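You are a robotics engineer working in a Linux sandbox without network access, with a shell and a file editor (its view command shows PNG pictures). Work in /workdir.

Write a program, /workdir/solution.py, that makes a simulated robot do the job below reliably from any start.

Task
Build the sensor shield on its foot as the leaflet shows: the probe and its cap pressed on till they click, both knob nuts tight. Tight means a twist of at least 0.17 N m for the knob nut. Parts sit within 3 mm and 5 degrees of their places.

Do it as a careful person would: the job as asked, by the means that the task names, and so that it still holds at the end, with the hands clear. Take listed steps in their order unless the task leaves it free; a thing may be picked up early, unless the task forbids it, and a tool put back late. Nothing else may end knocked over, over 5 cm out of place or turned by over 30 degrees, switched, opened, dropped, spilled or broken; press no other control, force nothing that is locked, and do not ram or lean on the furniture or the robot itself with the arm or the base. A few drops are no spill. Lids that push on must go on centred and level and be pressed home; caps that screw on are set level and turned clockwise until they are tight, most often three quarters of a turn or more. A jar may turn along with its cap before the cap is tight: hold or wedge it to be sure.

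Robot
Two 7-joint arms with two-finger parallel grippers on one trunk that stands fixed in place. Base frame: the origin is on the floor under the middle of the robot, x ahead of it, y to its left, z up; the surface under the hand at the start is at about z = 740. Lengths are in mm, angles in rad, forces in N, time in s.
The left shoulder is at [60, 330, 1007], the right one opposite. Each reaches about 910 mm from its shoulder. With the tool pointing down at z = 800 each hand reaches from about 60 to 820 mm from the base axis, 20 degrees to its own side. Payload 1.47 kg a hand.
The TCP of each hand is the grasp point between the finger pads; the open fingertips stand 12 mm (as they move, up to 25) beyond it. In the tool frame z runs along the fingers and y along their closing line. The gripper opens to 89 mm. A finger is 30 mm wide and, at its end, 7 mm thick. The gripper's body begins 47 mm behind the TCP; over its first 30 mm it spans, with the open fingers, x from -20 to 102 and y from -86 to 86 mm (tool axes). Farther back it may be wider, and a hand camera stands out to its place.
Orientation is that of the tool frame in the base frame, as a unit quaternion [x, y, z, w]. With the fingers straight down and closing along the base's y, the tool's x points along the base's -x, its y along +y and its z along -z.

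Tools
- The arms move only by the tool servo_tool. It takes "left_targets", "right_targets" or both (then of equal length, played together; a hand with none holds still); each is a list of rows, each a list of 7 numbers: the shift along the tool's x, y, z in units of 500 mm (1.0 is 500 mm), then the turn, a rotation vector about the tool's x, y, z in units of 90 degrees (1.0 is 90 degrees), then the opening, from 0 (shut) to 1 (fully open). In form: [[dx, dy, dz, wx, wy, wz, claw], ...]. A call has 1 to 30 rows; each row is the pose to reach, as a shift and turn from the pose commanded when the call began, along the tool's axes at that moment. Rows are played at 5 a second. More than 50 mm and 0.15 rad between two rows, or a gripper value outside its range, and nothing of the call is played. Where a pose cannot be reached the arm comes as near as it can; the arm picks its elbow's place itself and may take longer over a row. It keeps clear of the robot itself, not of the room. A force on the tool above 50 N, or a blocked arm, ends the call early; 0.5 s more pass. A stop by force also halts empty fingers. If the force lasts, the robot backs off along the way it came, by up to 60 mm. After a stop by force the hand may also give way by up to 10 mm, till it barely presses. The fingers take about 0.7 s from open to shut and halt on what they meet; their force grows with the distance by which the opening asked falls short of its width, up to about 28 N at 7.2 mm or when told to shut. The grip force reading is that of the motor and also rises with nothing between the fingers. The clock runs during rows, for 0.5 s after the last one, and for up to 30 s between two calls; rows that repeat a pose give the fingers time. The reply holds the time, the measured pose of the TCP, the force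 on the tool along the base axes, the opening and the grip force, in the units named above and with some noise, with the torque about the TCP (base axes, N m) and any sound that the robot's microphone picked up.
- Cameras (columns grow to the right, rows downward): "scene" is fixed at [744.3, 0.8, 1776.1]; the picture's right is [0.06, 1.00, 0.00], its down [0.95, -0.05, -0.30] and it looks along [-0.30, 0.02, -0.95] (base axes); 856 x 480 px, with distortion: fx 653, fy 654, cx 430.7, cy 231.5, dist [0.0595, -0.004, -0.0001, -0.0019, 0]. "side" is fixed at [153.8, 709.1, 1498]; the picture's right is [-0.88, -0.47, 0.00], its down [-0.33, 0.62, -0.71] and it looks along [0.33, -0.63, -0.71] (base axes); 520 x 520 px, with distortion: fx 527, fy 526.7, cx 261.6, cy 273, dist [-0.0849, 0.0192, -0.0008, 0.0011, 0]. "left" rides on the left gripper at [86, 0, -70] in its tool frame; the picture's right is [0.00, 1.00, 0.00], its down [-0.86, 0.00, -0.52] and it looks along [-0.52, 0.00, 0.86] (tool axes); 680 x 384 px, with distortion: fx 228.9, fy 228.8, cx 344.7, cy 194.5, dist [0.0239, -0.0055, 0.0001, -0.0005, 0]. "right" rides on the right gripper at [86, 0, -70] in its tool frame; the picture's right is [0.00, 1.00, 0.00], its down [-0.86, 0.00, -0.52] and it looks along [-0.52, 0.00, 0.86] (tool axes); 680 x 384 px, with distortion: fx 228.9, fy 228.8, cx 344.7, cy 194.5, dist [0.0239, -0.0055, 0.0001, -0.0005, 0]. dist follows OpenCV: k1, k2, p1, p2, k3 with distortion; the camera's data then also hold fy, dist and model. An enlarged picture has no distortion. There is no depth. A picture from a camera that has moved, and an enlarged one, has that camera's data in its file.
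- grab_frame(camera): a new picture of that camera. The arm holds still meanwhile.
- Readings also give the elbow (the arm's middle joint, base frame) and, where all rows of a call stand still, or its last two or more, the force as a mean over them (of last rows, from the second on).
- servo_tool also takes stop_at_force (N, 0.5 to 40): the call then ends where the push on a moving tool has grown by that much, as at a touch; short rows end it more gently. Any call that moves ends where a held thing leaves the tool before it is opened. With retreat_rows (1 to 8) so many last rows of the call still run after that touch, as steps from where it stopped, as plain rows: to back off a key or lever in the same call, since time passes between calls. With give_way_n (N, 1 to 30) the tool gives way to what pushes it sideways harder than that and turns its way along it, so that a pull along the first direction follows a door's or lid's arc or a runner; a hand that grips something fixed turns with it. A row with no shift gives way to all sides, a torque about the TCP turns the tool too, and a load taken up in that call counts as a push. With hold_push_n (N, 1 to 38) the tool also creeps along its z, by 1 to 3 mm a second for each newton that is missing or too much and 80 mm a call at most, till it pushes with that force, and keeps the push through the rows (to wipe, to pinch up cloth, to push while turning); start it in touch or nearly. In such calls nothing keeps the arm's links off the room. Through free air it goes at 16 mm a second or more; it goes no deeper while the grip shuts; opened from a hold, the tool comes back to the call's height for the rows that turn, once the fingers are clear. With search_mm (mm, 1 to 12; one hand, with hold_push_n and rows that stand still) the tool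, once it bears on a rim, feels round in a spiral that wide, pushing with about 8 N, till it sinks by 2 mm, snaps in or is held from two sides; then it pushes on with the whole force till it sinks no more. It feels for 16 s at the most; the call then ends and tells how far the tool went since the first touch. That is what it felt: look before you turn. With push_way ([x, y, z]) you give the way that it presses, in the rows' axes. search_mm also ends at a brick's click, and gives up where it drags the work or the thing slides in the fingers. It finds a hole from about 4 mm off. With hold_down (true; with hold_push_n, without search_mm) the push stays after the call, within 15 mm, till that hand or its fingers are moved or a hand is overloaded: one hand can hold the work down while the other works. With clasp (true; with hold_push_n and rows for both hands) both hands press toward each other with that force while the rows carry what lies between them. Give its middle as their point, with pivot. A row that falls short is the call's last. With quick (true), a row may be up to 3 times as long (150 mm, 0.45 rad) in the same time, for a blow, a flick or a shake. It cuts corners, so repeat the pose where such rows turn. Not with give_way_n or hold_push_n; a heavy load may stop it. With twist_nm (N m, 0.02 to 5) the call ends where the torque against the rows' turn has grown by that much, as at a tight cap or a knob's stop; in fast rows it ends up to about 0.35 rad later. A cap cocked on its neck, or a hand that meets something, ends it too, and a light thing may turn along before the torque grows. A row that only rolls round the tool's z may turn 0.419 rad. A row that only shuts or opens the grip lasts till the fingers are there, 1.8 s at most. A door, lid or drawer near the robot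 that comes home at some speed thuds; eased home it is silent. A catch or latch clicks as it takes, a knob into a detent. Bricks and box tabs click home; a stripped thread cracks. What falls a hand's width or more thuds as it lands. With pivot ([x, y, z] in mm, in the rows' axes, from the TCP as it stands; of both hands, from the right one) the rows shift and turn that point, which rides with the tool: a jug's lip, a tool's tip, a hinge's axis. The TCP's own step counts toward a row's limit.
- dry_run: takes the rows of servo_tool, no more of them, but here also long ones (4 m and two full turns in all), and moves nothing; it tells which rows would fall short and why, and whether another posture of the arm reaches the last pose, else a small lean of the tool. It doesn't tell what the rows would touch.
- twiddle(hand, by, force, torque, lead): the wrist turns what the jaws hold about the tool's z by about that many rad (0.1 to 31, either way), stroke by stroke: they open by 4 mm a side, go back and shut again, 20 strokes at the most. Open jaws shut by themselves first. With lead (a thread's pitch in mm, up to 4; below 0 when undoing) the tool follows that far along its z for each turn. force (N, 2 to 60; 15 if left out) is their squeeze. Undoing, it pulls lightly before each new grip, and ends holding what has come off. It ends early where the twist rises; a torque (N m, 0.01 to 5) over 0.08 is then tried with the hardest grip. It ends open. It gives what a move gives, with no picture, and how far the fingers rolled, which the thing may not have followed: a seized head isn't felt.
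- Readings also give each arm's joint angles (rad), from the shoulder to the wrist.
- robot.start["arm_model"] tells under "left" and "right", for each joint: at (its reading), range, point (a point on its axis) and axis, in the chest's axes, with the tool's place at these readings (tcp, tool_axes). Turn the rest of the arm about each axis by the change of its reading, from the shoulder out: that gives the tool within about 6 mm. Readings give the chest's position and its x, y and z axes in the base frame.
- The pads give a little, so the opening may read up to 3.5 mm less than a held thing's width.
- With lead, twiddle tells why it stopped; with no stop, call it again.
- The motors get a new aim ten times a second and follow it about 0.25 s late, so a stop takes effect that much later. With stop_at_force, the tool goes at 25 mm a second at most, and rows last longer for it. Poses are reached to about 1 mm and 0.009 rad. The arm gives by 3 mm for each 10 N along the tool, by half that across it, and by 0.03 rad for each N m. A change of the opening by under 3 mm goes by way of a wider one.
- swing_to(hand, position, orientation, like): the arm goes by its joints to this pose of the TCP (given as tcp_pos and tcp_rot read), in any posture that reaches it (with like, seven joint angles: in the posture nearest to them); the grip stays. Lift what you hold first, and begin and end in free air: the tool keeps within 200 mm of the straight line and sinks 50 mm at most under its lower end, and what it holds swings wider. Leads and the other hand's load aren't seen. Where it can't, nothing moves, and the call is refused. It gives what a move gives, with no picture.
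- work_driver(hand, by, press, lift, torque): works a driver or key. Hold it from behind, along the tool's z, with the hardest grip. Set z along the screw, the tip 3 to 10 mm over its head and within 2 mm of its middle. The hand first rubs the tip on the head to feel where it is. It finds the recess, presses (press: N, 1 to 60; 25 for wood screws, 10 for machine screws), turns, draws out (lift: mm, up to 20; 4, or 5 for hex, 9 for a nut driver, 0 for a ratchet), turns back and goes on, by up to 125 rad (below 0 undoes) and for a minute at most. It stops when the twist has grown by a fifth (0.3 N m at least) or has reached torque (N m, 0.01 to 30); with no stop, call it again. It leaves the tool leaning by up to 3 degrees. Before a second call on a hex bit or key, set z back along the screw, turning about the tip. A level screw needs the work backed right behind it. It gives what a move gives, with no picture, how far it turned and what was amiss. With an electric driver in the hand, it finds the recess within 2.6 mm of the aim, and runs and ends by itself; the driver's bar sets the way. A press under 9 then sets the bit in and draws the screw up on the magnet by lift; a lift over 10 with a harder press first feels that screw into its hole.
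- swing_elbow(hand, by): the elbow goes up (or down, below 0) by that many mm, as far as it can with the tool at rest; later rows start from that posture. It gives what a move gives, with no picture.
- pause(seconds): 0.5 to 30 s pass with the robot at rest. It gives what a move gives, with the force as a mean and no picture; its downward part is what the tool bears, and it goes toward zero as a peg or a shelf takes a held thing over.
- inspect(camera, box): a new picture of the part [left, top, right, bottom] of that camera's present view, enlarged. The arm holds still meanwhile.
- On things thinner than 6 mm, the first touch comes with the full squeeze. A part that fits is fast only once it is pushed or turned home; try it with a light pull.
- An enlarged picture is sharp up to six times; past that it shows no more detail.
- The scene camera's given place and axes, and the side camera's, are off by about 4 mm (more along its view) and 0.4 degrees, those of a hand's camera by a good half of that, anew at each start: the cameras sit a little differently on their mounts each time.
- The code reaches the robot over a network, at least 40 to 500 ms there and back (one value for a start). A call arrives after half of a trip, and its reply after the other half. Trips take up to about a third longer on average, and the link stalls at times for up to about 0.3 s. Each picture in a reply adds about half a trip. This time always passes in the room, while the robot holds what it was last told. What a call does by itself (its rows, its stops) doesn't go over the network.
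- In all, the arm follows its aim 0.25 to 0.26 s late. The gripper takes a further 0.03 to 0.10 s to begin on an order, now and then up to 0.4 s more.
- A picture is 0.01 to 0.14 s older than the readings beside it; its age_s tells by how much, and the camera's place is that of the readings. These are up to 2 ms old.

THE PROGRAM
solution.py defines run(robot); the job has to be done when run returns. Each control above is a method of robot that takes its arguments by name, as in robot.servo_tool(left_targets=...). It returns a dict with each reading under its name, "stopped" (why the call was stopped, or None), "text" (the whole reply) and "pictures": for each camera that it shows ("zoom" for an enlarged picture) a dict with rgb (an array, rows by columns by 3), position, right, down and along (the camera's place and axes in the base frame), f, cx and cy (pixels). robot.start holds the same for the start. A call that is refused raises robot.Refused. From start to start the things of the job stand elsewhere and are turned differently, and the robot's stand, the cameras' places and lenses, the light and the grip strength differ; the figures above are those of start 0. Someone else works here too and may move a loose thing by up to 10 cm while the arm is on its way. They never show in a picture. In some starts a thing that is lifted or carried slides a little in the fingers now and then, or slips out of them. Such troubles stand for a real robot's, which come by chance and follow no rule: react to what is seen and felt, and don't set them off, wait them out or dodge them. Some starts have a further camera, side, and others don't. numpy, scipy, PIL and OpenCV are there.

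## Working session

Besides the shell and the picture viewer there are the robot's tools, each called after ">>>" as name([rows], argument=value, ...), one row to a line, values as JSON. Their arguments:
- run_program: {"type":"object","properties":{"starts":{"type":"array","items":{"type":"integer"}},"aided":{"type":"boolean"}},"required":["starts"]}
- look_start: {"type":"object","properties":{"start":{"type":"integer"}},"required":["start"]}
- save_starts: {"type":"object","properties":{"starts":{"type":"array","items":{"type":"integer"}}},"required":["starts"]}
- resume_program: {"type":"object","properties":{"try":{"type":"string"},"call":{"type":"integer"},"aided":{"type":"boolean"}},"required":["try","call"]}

Start 0 reads:
time: 0.0
left_tcp_pos: [374.7, 113.7, 1091.8]
left_tcp_rot: [0.0, 1.0, 0.0, 0.0]
left_wrist_force: [-0.2, -0.7, 0.3]
left_torque: [-0.01, 0.0, 0.0]
left_width: 88.9
left_grasp_force: 0.0
left_joint angles: [1.056, -0.351, -0.368, 2.009, -0.126, 1.463, -2.419]
left_elbow: [49.0, 387.0, 1296.4]
right_tcp_pos: [440.2, -143.3, 1061.9]
right_tcp_rot: [0.0, 1.0, 0.0, 0.001]
right_wrist_force: [-0.2, -0.7, -0.3]
right_torque: [-0.01, 0.0, 0.0]
right_width: 88.6
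right_grasp_force: 0.0
right_joint angles: [1.517, -0.339, -0.904, 1.965, -0.269, 1.396, -2.452]
right_elbow: [96.8, -400.0, 1293.8]
chest position: [-0.1, -0.0, 1007.1]
chest axes: [[1.0, 0.0004, 0.0], [-0.0004, 1.0, 0.0], [0.0, 0.0, 1.0]]
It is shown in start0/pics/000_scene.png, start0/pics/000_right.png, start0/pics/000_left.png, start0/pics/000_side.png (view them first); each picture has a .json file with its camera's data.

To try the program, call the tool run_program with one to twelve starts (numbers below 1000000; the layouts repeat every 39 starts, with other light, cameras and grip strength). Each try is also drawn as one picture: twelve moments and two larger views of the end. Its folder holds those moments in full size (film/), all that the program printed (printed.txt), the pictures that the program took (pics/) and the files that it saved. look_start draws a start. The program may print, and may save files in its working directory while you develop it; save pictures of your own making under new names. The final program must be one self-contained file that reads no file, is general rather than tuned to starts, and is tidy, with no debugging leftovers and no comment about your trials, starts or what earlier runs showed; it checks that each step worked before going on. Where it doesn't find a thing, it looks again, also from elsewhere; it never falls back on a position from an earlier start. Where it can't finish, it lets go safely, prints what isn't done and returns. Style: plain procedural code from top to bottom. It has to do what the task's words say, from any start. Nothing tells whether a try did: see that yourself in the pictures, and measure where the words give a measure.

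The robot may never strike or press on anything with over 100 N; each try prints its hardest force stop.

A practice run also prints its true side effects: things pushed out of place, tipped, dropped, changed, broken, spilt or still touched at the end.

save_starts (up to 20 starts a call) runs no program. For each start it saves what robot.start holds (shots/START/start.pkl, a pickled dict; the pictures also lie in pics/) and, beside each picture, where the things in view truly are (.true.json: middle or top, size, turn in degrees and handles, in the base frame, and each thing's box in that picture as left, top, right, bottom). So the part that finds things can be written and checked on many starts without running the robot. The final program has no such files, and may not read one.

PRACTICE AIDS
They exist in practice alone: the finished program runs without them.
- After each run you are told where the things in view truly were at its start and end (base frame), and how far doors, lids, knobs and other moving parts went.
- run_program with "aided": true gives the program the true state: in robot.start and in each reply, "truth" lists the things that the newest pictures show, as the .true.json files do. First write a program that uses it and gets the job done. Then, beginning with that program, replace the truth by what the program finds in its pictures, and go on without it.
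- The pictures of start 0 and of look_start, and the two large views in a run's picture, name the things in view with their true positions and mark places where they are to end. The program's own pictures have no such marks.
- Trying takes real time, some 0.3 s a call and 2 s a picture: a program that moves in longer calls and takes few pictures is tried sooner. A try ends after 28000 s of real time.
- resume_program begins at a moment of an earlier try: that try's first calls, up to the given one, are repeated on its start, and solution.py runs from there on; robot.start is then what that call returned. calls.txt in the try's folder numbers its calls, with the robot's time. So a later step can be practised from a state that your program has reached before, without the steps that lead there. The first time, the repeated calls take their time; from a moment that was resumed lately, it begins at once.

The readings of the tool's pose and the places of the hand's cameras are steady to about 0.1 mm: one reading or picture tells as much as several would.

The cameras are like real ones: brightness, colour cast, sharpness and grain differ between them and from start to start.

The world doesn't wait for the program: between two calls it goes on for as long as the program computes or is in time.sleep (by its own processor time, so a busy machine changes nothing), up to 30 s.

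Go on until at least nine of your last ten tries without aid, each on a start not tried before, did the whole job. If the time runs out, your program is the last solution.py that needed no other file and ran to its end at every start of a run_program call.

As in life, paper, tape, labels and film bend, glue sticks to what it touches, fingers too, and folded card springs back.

```bash
cd /workdir; ls -laR . | head -50; cat start0/pics/*.json; nproc; free -g; python3 -V; python3 -c "import cv2, scipy, numpy; print(cv2.__version__, scipy.__version__, numpy.__version__)"
```

```text
.:
total 16
drwxr-xr-x  4 agent agent 4096 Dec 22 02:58 .
drwxr-xr-x 22 root  root  4096 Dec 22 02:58 ..
drwxr-xr-x  2 agent agent 4096 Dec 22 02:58 pics
drwxr-xr-x  3 agent agent 4096 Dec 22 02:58 start0

./pics:
total 8
drwxr-xr-x 2 agent agent 4096 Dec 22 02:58 .
drwxr-xr-x 4 agent agent 4096 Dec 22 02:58 ..

./start0:
total 12
drwxr-xr-x 3 agent agent 4096 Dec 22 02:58 .
drwxr-xr-x 4 agent agent 4096 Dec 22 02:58 ..
drwxr-xr-x 2 agent agent 4096 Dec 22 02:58 pics

./start0/pics:
total 1660
drwxr-xr-x 2 agent agent   4096 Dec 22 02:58 .
drwxr-xr-x 3 agent agent   4096 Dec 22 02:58 ..
-rw-r--r-- 1 agent agent    273 Jan  1  1970 000_left.json
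-rw-r--r-- 1 agent agent 365636 Jan  1  1970 000_left.png
-rw-r--r-- 1 agent agent    273 Jan  1  1970 000_right.json
-rw-r--r-- 1 agent agent 356223 Jan  1  1970 000_right.png
-rw-r--r-- 1 agent agent    271 Jan  1  1970 000_scene.json
-rw-r--r-- 1 agent agent 558391 Jan  1  1970 000_scene.png
-rw-r--r-- 1 agent agent    275 Jan  1  1970 000_side.json
-rw-r--r-- 1 agent agent 387952 Jan  1  1970 000_side.png
{"position": [287.7, 114.1, 1163.3], "right": [-0.0001, 1.0, 0.0016], "down": [0.8555, -0.0008, 0.5177], "along": [0.5177, 0.0014, -0.8555], "f": 228.9, "cx": 344.7, "cy": 194.5, "fy": 228.8, "dist": [0.0239, -0.0055, 0.0001, -0.0005, 0], "model": "radial", "age_s": 0.034}{"position": [354.5, -144.8, 1131.6], "right": [0.0003, 1.0, 0.0017], "down": [0.8545, -0.0011, 0.5194], "along": [0.5194, 0.0013, -0.8545], "f": 228.9, "cx": 344.7, "cy": 194.5, "fy": 228.8, "dist": [0.0239, -0.0055, 0.0001, -0.0005, 0], "model": "radial", "age_s": 0.038}{"position": [744.3, 0.8, 1776.1], "right": [0.0556, 0.9985, 0.0], "down": [0.9531, -0.053, -0.2979], "along": [-0.2975, 0.0166, -0.9546], "f": 653.0, "cx": 430.7, "cy": 231.5, "fy": 654.0, "dist": [0.0595, -0.004, -0.0001, -0.0019, 0], "model": "radial", "age_s": 0.039}{"position": [153.8, 709.1, 1498.0], "right": [-0.8845, -0.4665, 0.0], "down": [-0.329, 0.6237, -0.7091], "along": [0.3308, -0.6272, -0.7051], "f": 527.0, "cx": 261.6, "cy": 273.0, "fy": 526.7, "dist": [-0.0849, 0.0192, -0.0008, 0.0011, 0], "model": "radial", "age_s": 0.042}2
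               total        used        free      shared  buff/cache   available
Mem:               3           0           3           0           0           3
Swap:              0           0           0
Python 3.13.15
4.12.0 1.16.1 2.3.5
```

View /workdir/start0/pics/000_scene.png

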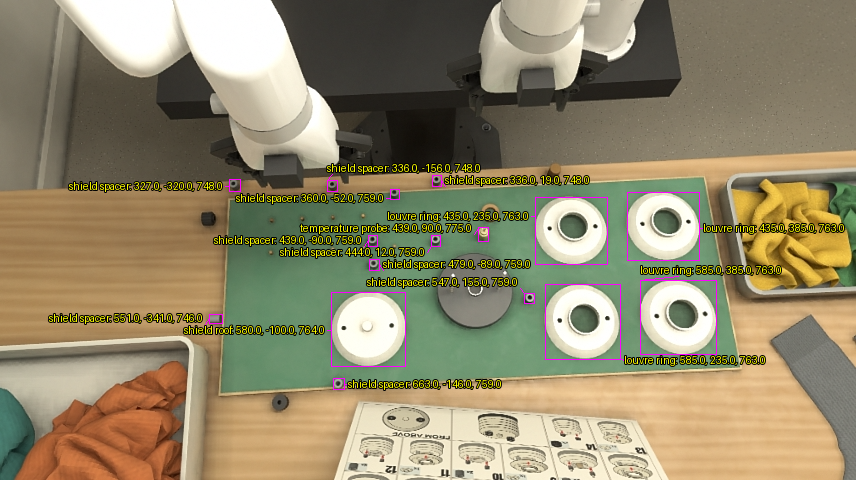

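View /workdir/start0/pics/000_right.png

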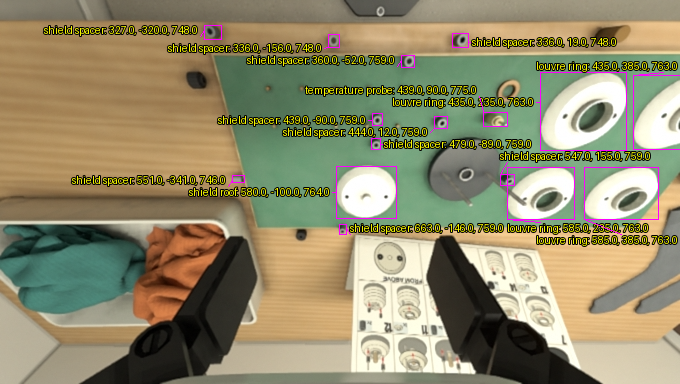

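View /workdir/start0/pics/000_left.png

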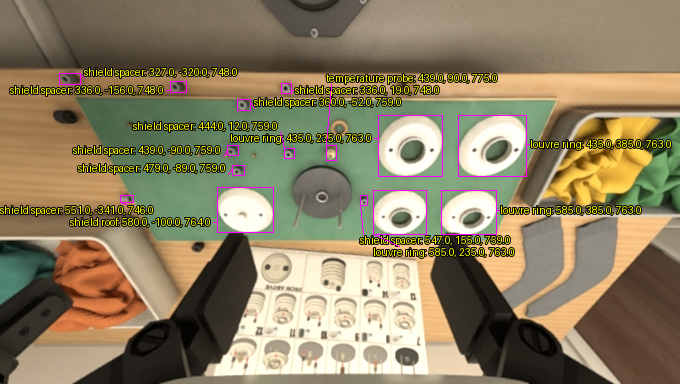

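View /workdir/start0/pics/000_side.png

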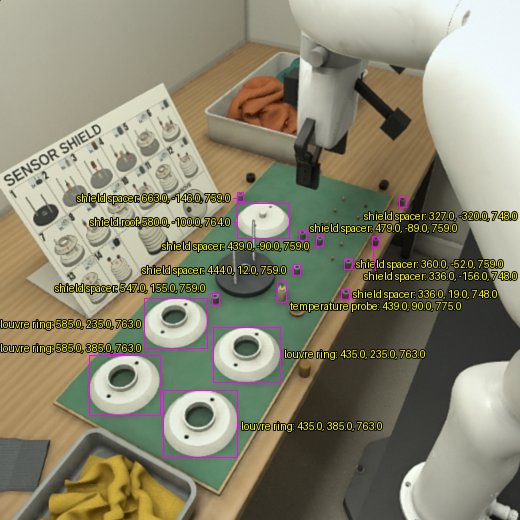

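>>> save_starts(starts=[0,1,2,3,4,5,6,7,8,9,10,11,12,13,14,15,16,17,18,19])

```text
shots/0: start.pkl, pics/000_scene.true.json, pics/000_right.true.json, pics/000_left.true.json, pics/000_side.true.json
shots/1: start.pkl, pics/000_scene.true.json, pics/000_right.true.json, pics/000_left.true.json, pics/000_side.true.json
shots/2: start.pkl, pics/000_scene.true.json, pics/000_right.true.json, pics/000_left.true.json, pics/000_side.true.json
shots/3: start.pkl, pics/000_scene.true.json, pics/000_right.true.json, pics/000_left.true.json, pics/000_side.true.json
shots/4: start.pkl, pics/000_scene.true.json, pics/000_right.true.json, pics/000_left.true.json, pics/000_side.true.json
shots/5: start.pkl, pics/000_scene.true.json, pics/000_right.true.json, pics/000_left.true.json, pics/000_side.true.json
shots/6: start.pkl, pics/000_scene.true.json, pics/000_right.true.json, pics/000_left.true.json, pics/000_side.true.json
shots/7: start.pkl, pics/000_scene.true.json, pics/000_right.true.json, pics/000_left.true.json, pics/000_side.true.json
shots/8: start.pkl, pics/000_scene.true.json, pics/000_right.true.json, pics/000_left.true.json, pics/000_side.true.json
shots/9: start.pkl, pics/000_scene.true.json, pics/000_right.true.json, pics/000_left.true.json, pics/000_side.true.json
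shots/10: start.pkl, pics/000_scene.true.json, pics/000_right.true.json, pics/000_left.true.json, pics/000_side.true.json
shots/11: start.pkl, pics/000_scene.true.json, pics/000_right.true.json, pics/000_left.true.json, pics/000_side.true.json
shots/12: start.pkl, pics/000_scene.true.json, pics/000_right.true.json, pics/000_left.true.json, pics/000_side.true.json
shots/13: start.pkl, pics/000_scene.true.json, pics/000_right.true.json, pics/000_left.true.json, pics/000_side.true.json
shots/14: start.pkl, pics/000_scene.true.json, pics/000_right.true.json, pics/000_left.true.json, pics/000_side.true.json
shots/15: start.pkl, pics/000_scene.true.json, pics/000_right.true.json, pics/000_left.true.json, pics/000_side.true.json
shots/16: start.pkl, pics/000_scene.true.json, pics/000_right.true.json, pics/000_left.true.json, pics/000_side.true.json
shots/17: start.pkl, pics/000_scene.true.json, pics/000_right.true.json, pics/000_left.true.json, pics/000_side.true.json
shots/18: start.pkl, pics/000_scene.true.json, pics/000_right.true.json, pics/000_left.true.json, pics/000_side.true.json
shots/19: start.pkl, pics/000_scene.true.json, pics/000_right.true.json, pics/000_left.true.json, pics/000_side.true.json
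```

```bash
cd /workdir; ls -R shots | head -40; cat shots/0/pics/*scene*.true.json
```

```text
shots:
0
1
10
11
12
13
14
15
16
17
18
19
2
3
4
5
6
7
8
9

shots/0:
pics
start.pkl

shots/0/pics:
000_left.json
000_left.png
000_left.true.json
000_right.json
000_right.png
000_right.true.json
000_scene.json
000_scene.png
000_scene.true.json
000_side.json
000_side.png
000_side.true.json

{"time_s": 0.0, "things": [{"name": "shield spacer", "centre": [327.0, -320.0, 748.0], "size": [14.0, 14.0, 16.0], "yaw": 9.0, "tilt": 0, "foot_top_z": [740.0, 756.0], "box": [229, 179, 240, 191]}, {"name": "shield spacer", "centre": [547.0, 155.0, 759.0], "size": [14.0, 14.0, 16.0], "yaw": 97.0, "tilt": 0, "foot_top_z": [751.0, 767.0], "box": [524, 293, 534, 303]}, {"name": "louvre ring", "centre": [435.0, 235.0, 763.0], "size": [116.0, 116.0, 24.0], "yaw": -90.0, "tilt": 0, "foot_top_z": [751.0, 775.0], "box": [535, 197, 607, 264]}, {"name": "shield spacer", "centre": [439.0, -90.0, 759.0], "size": [14.0, 14.0, 16.0], "yaw": 155.0, "tilt": 0, "foot_top_z": [751.0, 767.0], "box": [368, 235, 377, 246]}, {"name": "shield spacer", "centre": [479.0, -89.0, 759.0], "size": [14.0, 14.0, 16.0], "yaw": -63.0, "tilt": 0, "foot_top_z": [751.0, 767.0], "box": [369, 259, 379, 270]}, {"name": "louvre ring", "centre": [435.0, 385.0, 763.0], "size": [116.0, 116.0, 24.0], "yaw": -90.0, "tilt": 0, "foot_top_z": [751.0, 775.0], "box": [627, 192, 699, 260]}, {"name": "shield spacer", "centre": [551.0, -341.0, 746.0], "size": [14.0, 14.0, 16.0], "yaw": -2.0, "tilt": 90, "foot_top_z": [737.0, 756.0], "box": [209, 314, 222, 323]}, {"name": "shield spacer", "centre": [444.0, 12.0, 759.0], "size": [14.0, 14.0, 16.0], "yaw": 118.0, "tilt": 0, "foot_top_z": [751.0, 767.0], "box": [431, 235, 440, 246]}, {"name": "louvre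 ring", "centre": [585.0, 235.0, 763.0], "size": [116.0, 116.0, 24.0], "yaw": -90.0, "tilt": 0, "foot_top_z": [751.0, 775.0], "box": [545, 284, 620, 359]}, {"name": "shield spacer", "centre": [360.0, -52.0, 759.0], "size": [14.0, 14.0, 16.0], "yaw": -97.0, "tilt": 0, "foot_top_z": [751.0, 767.0], "box": [390, 189, 399, 199]}, {"name": "shield spacer", "centre": [336.0, 19.0, 748.0], "size": [14.0, 14.0, 16.0], "yaw": -129.0, "tilt": 0, "foot_top_z": [740.0, 756.0], "box": [432, 175, 441, 186]}, {"name": "louvre ring", "centre": [585.0, 385.0, 763.0], "size": [116.0, 116.0, 24.0], "yaw": -90.0, "tilt": 0, "foot_top_z": [751.0, 775.0], "box": [640, 280, 716, 354]}, {"name": "shield spacer", "centre": [663.0, -146.0, 759.0], "size": [14.0, 14.0, 16.0], "yaw": -131.0, "tilt": 0, "foot_top_z": [751.0, 767.0], "box": [333, 378, 344, 389]}, {"name": "shield spacer", "centre": [336.0, -156.0, 748.0], "size": [14.0, 14.0, 16.0], "yaw": -26.0, "tilt": 0, "foot_top_z": [740.0, 756.0], "box": [327, 180, 337, 191]}, {"name": "shield roof", "centre": [580.0, -100.0, 764.0], "size": [116.0, 116.0, 27.0], "yaw": -90.0, "tilt": 0, "foot_top_z": [751.0, 777.0], "box": [331, 292, 405, 366]}, {"name": "temperature probe", "centre": [439.0, 90.0, 775.0], "size": [16.0, 16.0, 48.0], "yaw": 111.0, "tilt": 0, "foot_top_z": [751.0, 799.0], "box": [478, 227, 488, 241]}]}
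```

>>> save_starts(starts=[20,21,22,23,24,25,26,27,28,29,30,31,32,33,34,35,36,37,38,39])

```text
shots/20: start.pkl, pics/000_scene.true.json, pics/000_right.true.json, pics/000_left.true.json, pics/000_side.true.json
shots/21: start.pkl, pics/000_scene.true.json, pics/000_right.true.json, pics/000_left.true.json, pics/000_side.true.json
shots/22: start.pkl, pics/000_scene.true.json, pics/000_right.true.json, pics/000_left.true.json, pics/000_side.true.json
shots/23: start.pkl, pics/000_scene.true.json, pics/000_right.true.json, pics/000_left.true.json, pics/000_side.true.json
shots/24: start.pkl, pics/000_scene.true.json, pics/000_right.true.json, pics/000_left.true.json, pics/000_side.true.json
shots/25: start.pkl, pics/000_scene.true.json, pics/000_right.true.json, pics/000_left.true.json, pics/000_side.true.json
shots/26: start.pkl, pics/000_scene.true.json, pics/000_right.true.json, pics/000_left.true.json, pics/000_side.true.json
shots/27: start.pkl, pics/000_scene.true.json, pics/000_right.true.json, pics/000_left.true.json, pics/000_side.true.json
shots/28: start.pkl, pics/000_scene.true.json, pics/000_right.true.json, pics/000_left.true.json, pics/000_side.true.json
shots/29: start.pkl, pics/000_scene.true.json, pics/000_right.true.json, pics/000_left.true.json, pics/000_side.true.json
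shots/30: start.pkl, pics/000_scene.true.json, pics/000_right.true.json, pics/000_left.true.json, pics/000_side.true.json
shots/31: start.pkl, pics/000_scene.true.json, pics/000_right.true.json, pics/000_left.true.json, pics/000_side.true.json
shots/32: start.pkl, pics/000_scene.true.json, pics/000_right.true.json, pics/000_left.true.json, pics/000_side.true.json
shots/33: start.pkl, pics/000_scene.true.json, pics/000_right.true.json, pics/000_left.true.json, pics/000_side.true.json
shots/34: start.pkl, pics/000_scene.true.json, pics/000_right.true.json, pics/000_left.true.json, pics/000_side.true.json
shots/35: start.pkl, pics/000_scene.true.json, pics/000_right.true.json, pics/000_left.true.json, pics/000_side.true.json
shots/36: start.pkl, pics/000_scene.true.json, pics/000_right.true.json, pics/000_left.true.json, pics/000_side.true.json
shots/37: start.pkl, pics/000_scene.true.json, pics/000_right.true.json, pics/000_left.true.json, pics/000_side.true.json
shots/38: start.pkl, pics/000_scene.true.json, pics/000_right.true.json, pics/000_left.true.json, pics/000_side.true.json
shots/39: start.pkl, pics/000_scene.true.json, pics/000_right.true.json, pics/000_left.true.json, pics/000_side.true.json
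```

```bash
cd /workdir; python3 -c "
import pickle,json
s=pickle.load(open('shots/0/start.pkl','rb'))
for k,v in s.items():
    if k=='pictures':
        for c,p in v.items(): print(c,{a:(b if a!='rgb' else (b.shape,b.dtype)) for a,b in p.items()})
    else: print(k,repr(v))
for c in ['scene','left','right','side']:
    t=json.load(open(f'shots/0/pics/000_{c}.true.json'))
    print(c,set(x['name'] for x in t['things']), t.keys())
"
python3 - <<'E'
import cv2,numpy as np
ims=[cv2.imread(f'/workdir/shots/{i}/pics/000_scene.png') for i in range(20)]
print([i.shape for i in ims])
ims=[cv2.resize(i,(856,480)) for i in ims]
cv2.imwrite('/workdir/pics/m0.png',np.vstack([np.hstack(ims[i:i+2]) for i in range(0,6,2)]))
cv2.imwrite('/workdir/pics/m1.png',np.vstack([np.hstack(ims[i:i+2]) for i in range(6,12,2)]))
E
```

```text
stopped None
text 'time: 0.0\nleft_tcp_pos: [374.7, 113.7, 1091.8]\nleft_tcp_rot: [0.0, 1.0, 0.0, 0.0]\nleft_wrist_force: [-0.2, -0.7, 0.3]\nleft_torque: [-0.01, 0.0, 0.0]\nleft_width: 88.9\nleft_grasp_force: 0.0\nleft_joint angles: [1.056, -0.351, -0.368, 2.009, -0.126, 1.463, -2.419]\nleft_elbow: [49.0, 387.0, 1296.4]\nright_tcp_pos: [440.2, -143.3, 1061.9]\nright_tcp_rot: [0.0, 1.0, 0.0, 0.001]\nright_wrist_force: [-0.2, -0.7, -0.3]\nright_torque: [-0.01, 0.0, 0.0]\nright_width: 88.6\nright_grasp_force: 0.0\nright_joint angles: [1.517, -0.339, -0.904, 1.965, -0.269, 1.396, -2.452]\nright_elbow: [96.8, -400.0, 1293.8]\nchest position: [-0.1, -0.0, 1007.1]\nchest axes: [[1.0, 0.0004, 0.0], [-0.0004, 1.0, 0.0], [0.0, 0.0, 1.0]]'
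time 0.0
left_tcp_pos [374.7, 113.7, 1091.8]
left_tcp_rot [0.0, 1.0, 0.0, 0.0]
left_wrist_force [-0.2, -0.7, 0.3]
left_torque [-0.01, 0.0, 0.0]
left_width 88.9
left_grasp_force 0.0
left_joint angles [1.056, -0.351, -0.368, 2.009, -0.126, 1.463, -2.419]
left_elbow [49.0, 387.0, 1296.4]
right_tcp_pos [440.2, -143.3, 1061.9]
right_tcp_rot [0.0, 1.0, 0.0, 0.001]
right_wrist_force [-0.2, -0.7, -0.3]
right_torque [-0.01, 0.0, 0.0]
right_width 88.6
right_grasp_force 0.0
right_joint angles [1.517, -0.339, -0.904, 1.965, -0.269, 1.396, -2.452]
right_elbow [96.8, -400.0, 1293.8]
chest position [-0.1, -0.0, 1007.1]
chest axes [[1.0, 0.0004, 0.0], [-0.0004, 1.0, 0.0], [0.0, 0.0, 1.0]]
scene {'position': array([7.4430e+02, 8.0000e-01, 1.7761e+03]), 'right': array([0.0556, 0.9985, 0.    ]), 'down': array([ 0.9531, -0.053 , -0.2979]), 'along': array([-0.2975,  0.0166, -0.9546]), 'f': 653.0, 'cx': 430.7, 'cy': 231.5, 'fy': 654.0, 'dist': array([ 0.0595, -0.004 , -0.0001, -0.0019,  0.    ]), 'model': 'radial', 'age_s': 0.039, 'rgb': ((480, 856, 3), dtype('uint8'))}
right {'position': array([ 354.5, -144.8, 1131.6]), 'right': array([3.0e-04, 1.0e+00, 1.7e-03]), 'down': array([ 0.8545, -0.0011,  0.5194]), 'along': array([ 0.5194,  0.0013, -0.8545]), 'f': 228.9, 'cx': 344.7, 'cy': 194.5, 'fy': 228.8, 'dist': array([ 0.0239, -0.0055,  0.0001, -0.0005,  0.    ]), 'model': 'radial', 'age_s': 0.038, 'rgb': ((384, 680, 3), dtype('uint8'))}
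left {'position': array([ 287.7,  114.1, 1163.3]), 'right': array([-1.0e-04,  1.0e+00,  1.6e-03]), 'down': array([ 8.555e-01, -8.000e-04,  5.177e-01]), 'along': array([ 0.5177,  0.0014, -0.8555]), 'f': 228.9, 'cx': 344.7, 'cy': 194.5, 'fy': 228.8, 'dist': array([ 0.0239, -0.0055,  0.0001, -0.0005,  0.    ]), 'model': 'radial', 'age_s': 0.034, 'rgb': ((384, 680, 3), dtype('uint8'))}
side {'position': array([ 153.8,  709.1, 1498. ]), 'right': array([-0.8845, -0.4665,  0.    ]), 'down': array([-0.329 ,  0.6237, -0.7091]), 'along': array([ 0.3308, -0.6272, -0.7051]), 'f': 527.0, 'cx': 261.6, 'cy': 273.0, 'fy': 526.7, 'dist': array([-0.0849,  0.0192, -0.0008,  0.0011,  0.    ]), 'model': 'radial', 'age_s': 0.042, 'rgb': ((520, 520, 3), dtype('uint8'))}
arm_model {'left': {'at': [1.05627, -0.35116, -0.36879, 2.0087, -0.12514, 1.46311, -2.41938], 'range': [[-3.05433, 3.05433], [-2.02458, 2.05949], [-3.05433, 3.05433], [-0.05236, 3.15905], [-3.05433, 3.05433], [-1.65806, 3.10669], [-3.05433, 3.05433]], 'point': [[60.0, 330.0, 0.0], [60.0, 330.0, 0.0], [10.4, 417.8, 275.1], [49.5, 387.0, 292.0], [317.7, 163.9, 331.6], [317.7, 163.9, 331.6], [374.7, 113.7, 234.6]], 'axis': [[0.0, 0.0, -1.0], [0.8705, 0.4921, 0.0], [0.1693, -0.2995, -0.9389], [0.6455, 0.7537, -0.124], [-0.7463, 0.6569, 0.1076], [0.6607, 0.7507, 0.0], [0.0, -0.0001, 1.0]], 'slides': [False, False, False, False, False, False, False], 'tcp': [374.7, 113.7, 84.8], 'tool_axes': [[-1.0, -0.0004, 0.0], [-0.0004, 1.0, 0.0001], [0.0, 0.0001, -1.0]]}, 'right': {'at': [1.51756, -0.3379, -0.9046, 1.96454, -0.26896, 1.39574, -2.45219], 'range': [[-3.05433, 3.05433], [-2.02458, 2.05949], [-3.05433, 3.05433], [-0.05236, 3.15905], [-3.05433, 3.05433], [-1.65806, 3.10669], [-3.05433, 3.05433]], 'point': [[60.0, -330.0, 0.0], [60.0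, -330.0, 0.0], [54.8, -427.0, 276.4], [97.7, -398.6, 287.2], [381.1, -191.8, 301.6], [381.1, -191.8, 301.6], [439.9, -143.5, 204.7]], 'axis': [[0.0, 0.0, 1.0], [-0.9986, 0.0533, 0.0], [-0.0177, -0.3311, 0.9434], [-0.5776, 0.7736, 0.2607], [0.7604, 0.626, -0.1728], [-0.6357, 0.7719, -0.0011], [0.0018, 0.0001, -1.0]], 'slides': [False, False, False, False, False, False, False], 'tcp': [440.2, -143.5, 54.9], 'tool_axes': [[-1.0, 0.0004, -0.0018], [0.0004, 1.0, 0.0001], [0.0018, 0.0001, -1.0]]}}
scene {'shield spacer', 'louvre ring', 'temperature probe', 'shield roof'} dict_keys(['time_s', 'things'])
left {'shield spacer', 'louvre ring', 'temperature probe', 'shield roof'} dict_keys(['time_s', 'things'])
right {'shield spacer', 'louvre ring', 'temperature probe', 'shield roof'} dict_keys(['time_s', 'things'])
side {'shield spacer', 'louvre ring', 'temperature probe', 'shield roof'} dict_keys(['time_s', 'things'])
[(480, 856, 3), (480, 856, 3), (480, 856, 3), (480, 856, 3), (480, 856, 3), (480, 856, 3), (480, 856, 3), (480, 856, 3), (480, 856, 3), (480, 856, 3), (480, 856, 3), (480, 856, 3), (480, 856, 3), (480, 856, 3), (480, 856, 3), (480, 856, 3), (480, 856, 3), (480, 856, 3), (480, 856, 3), (480, 856, 3)]
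```

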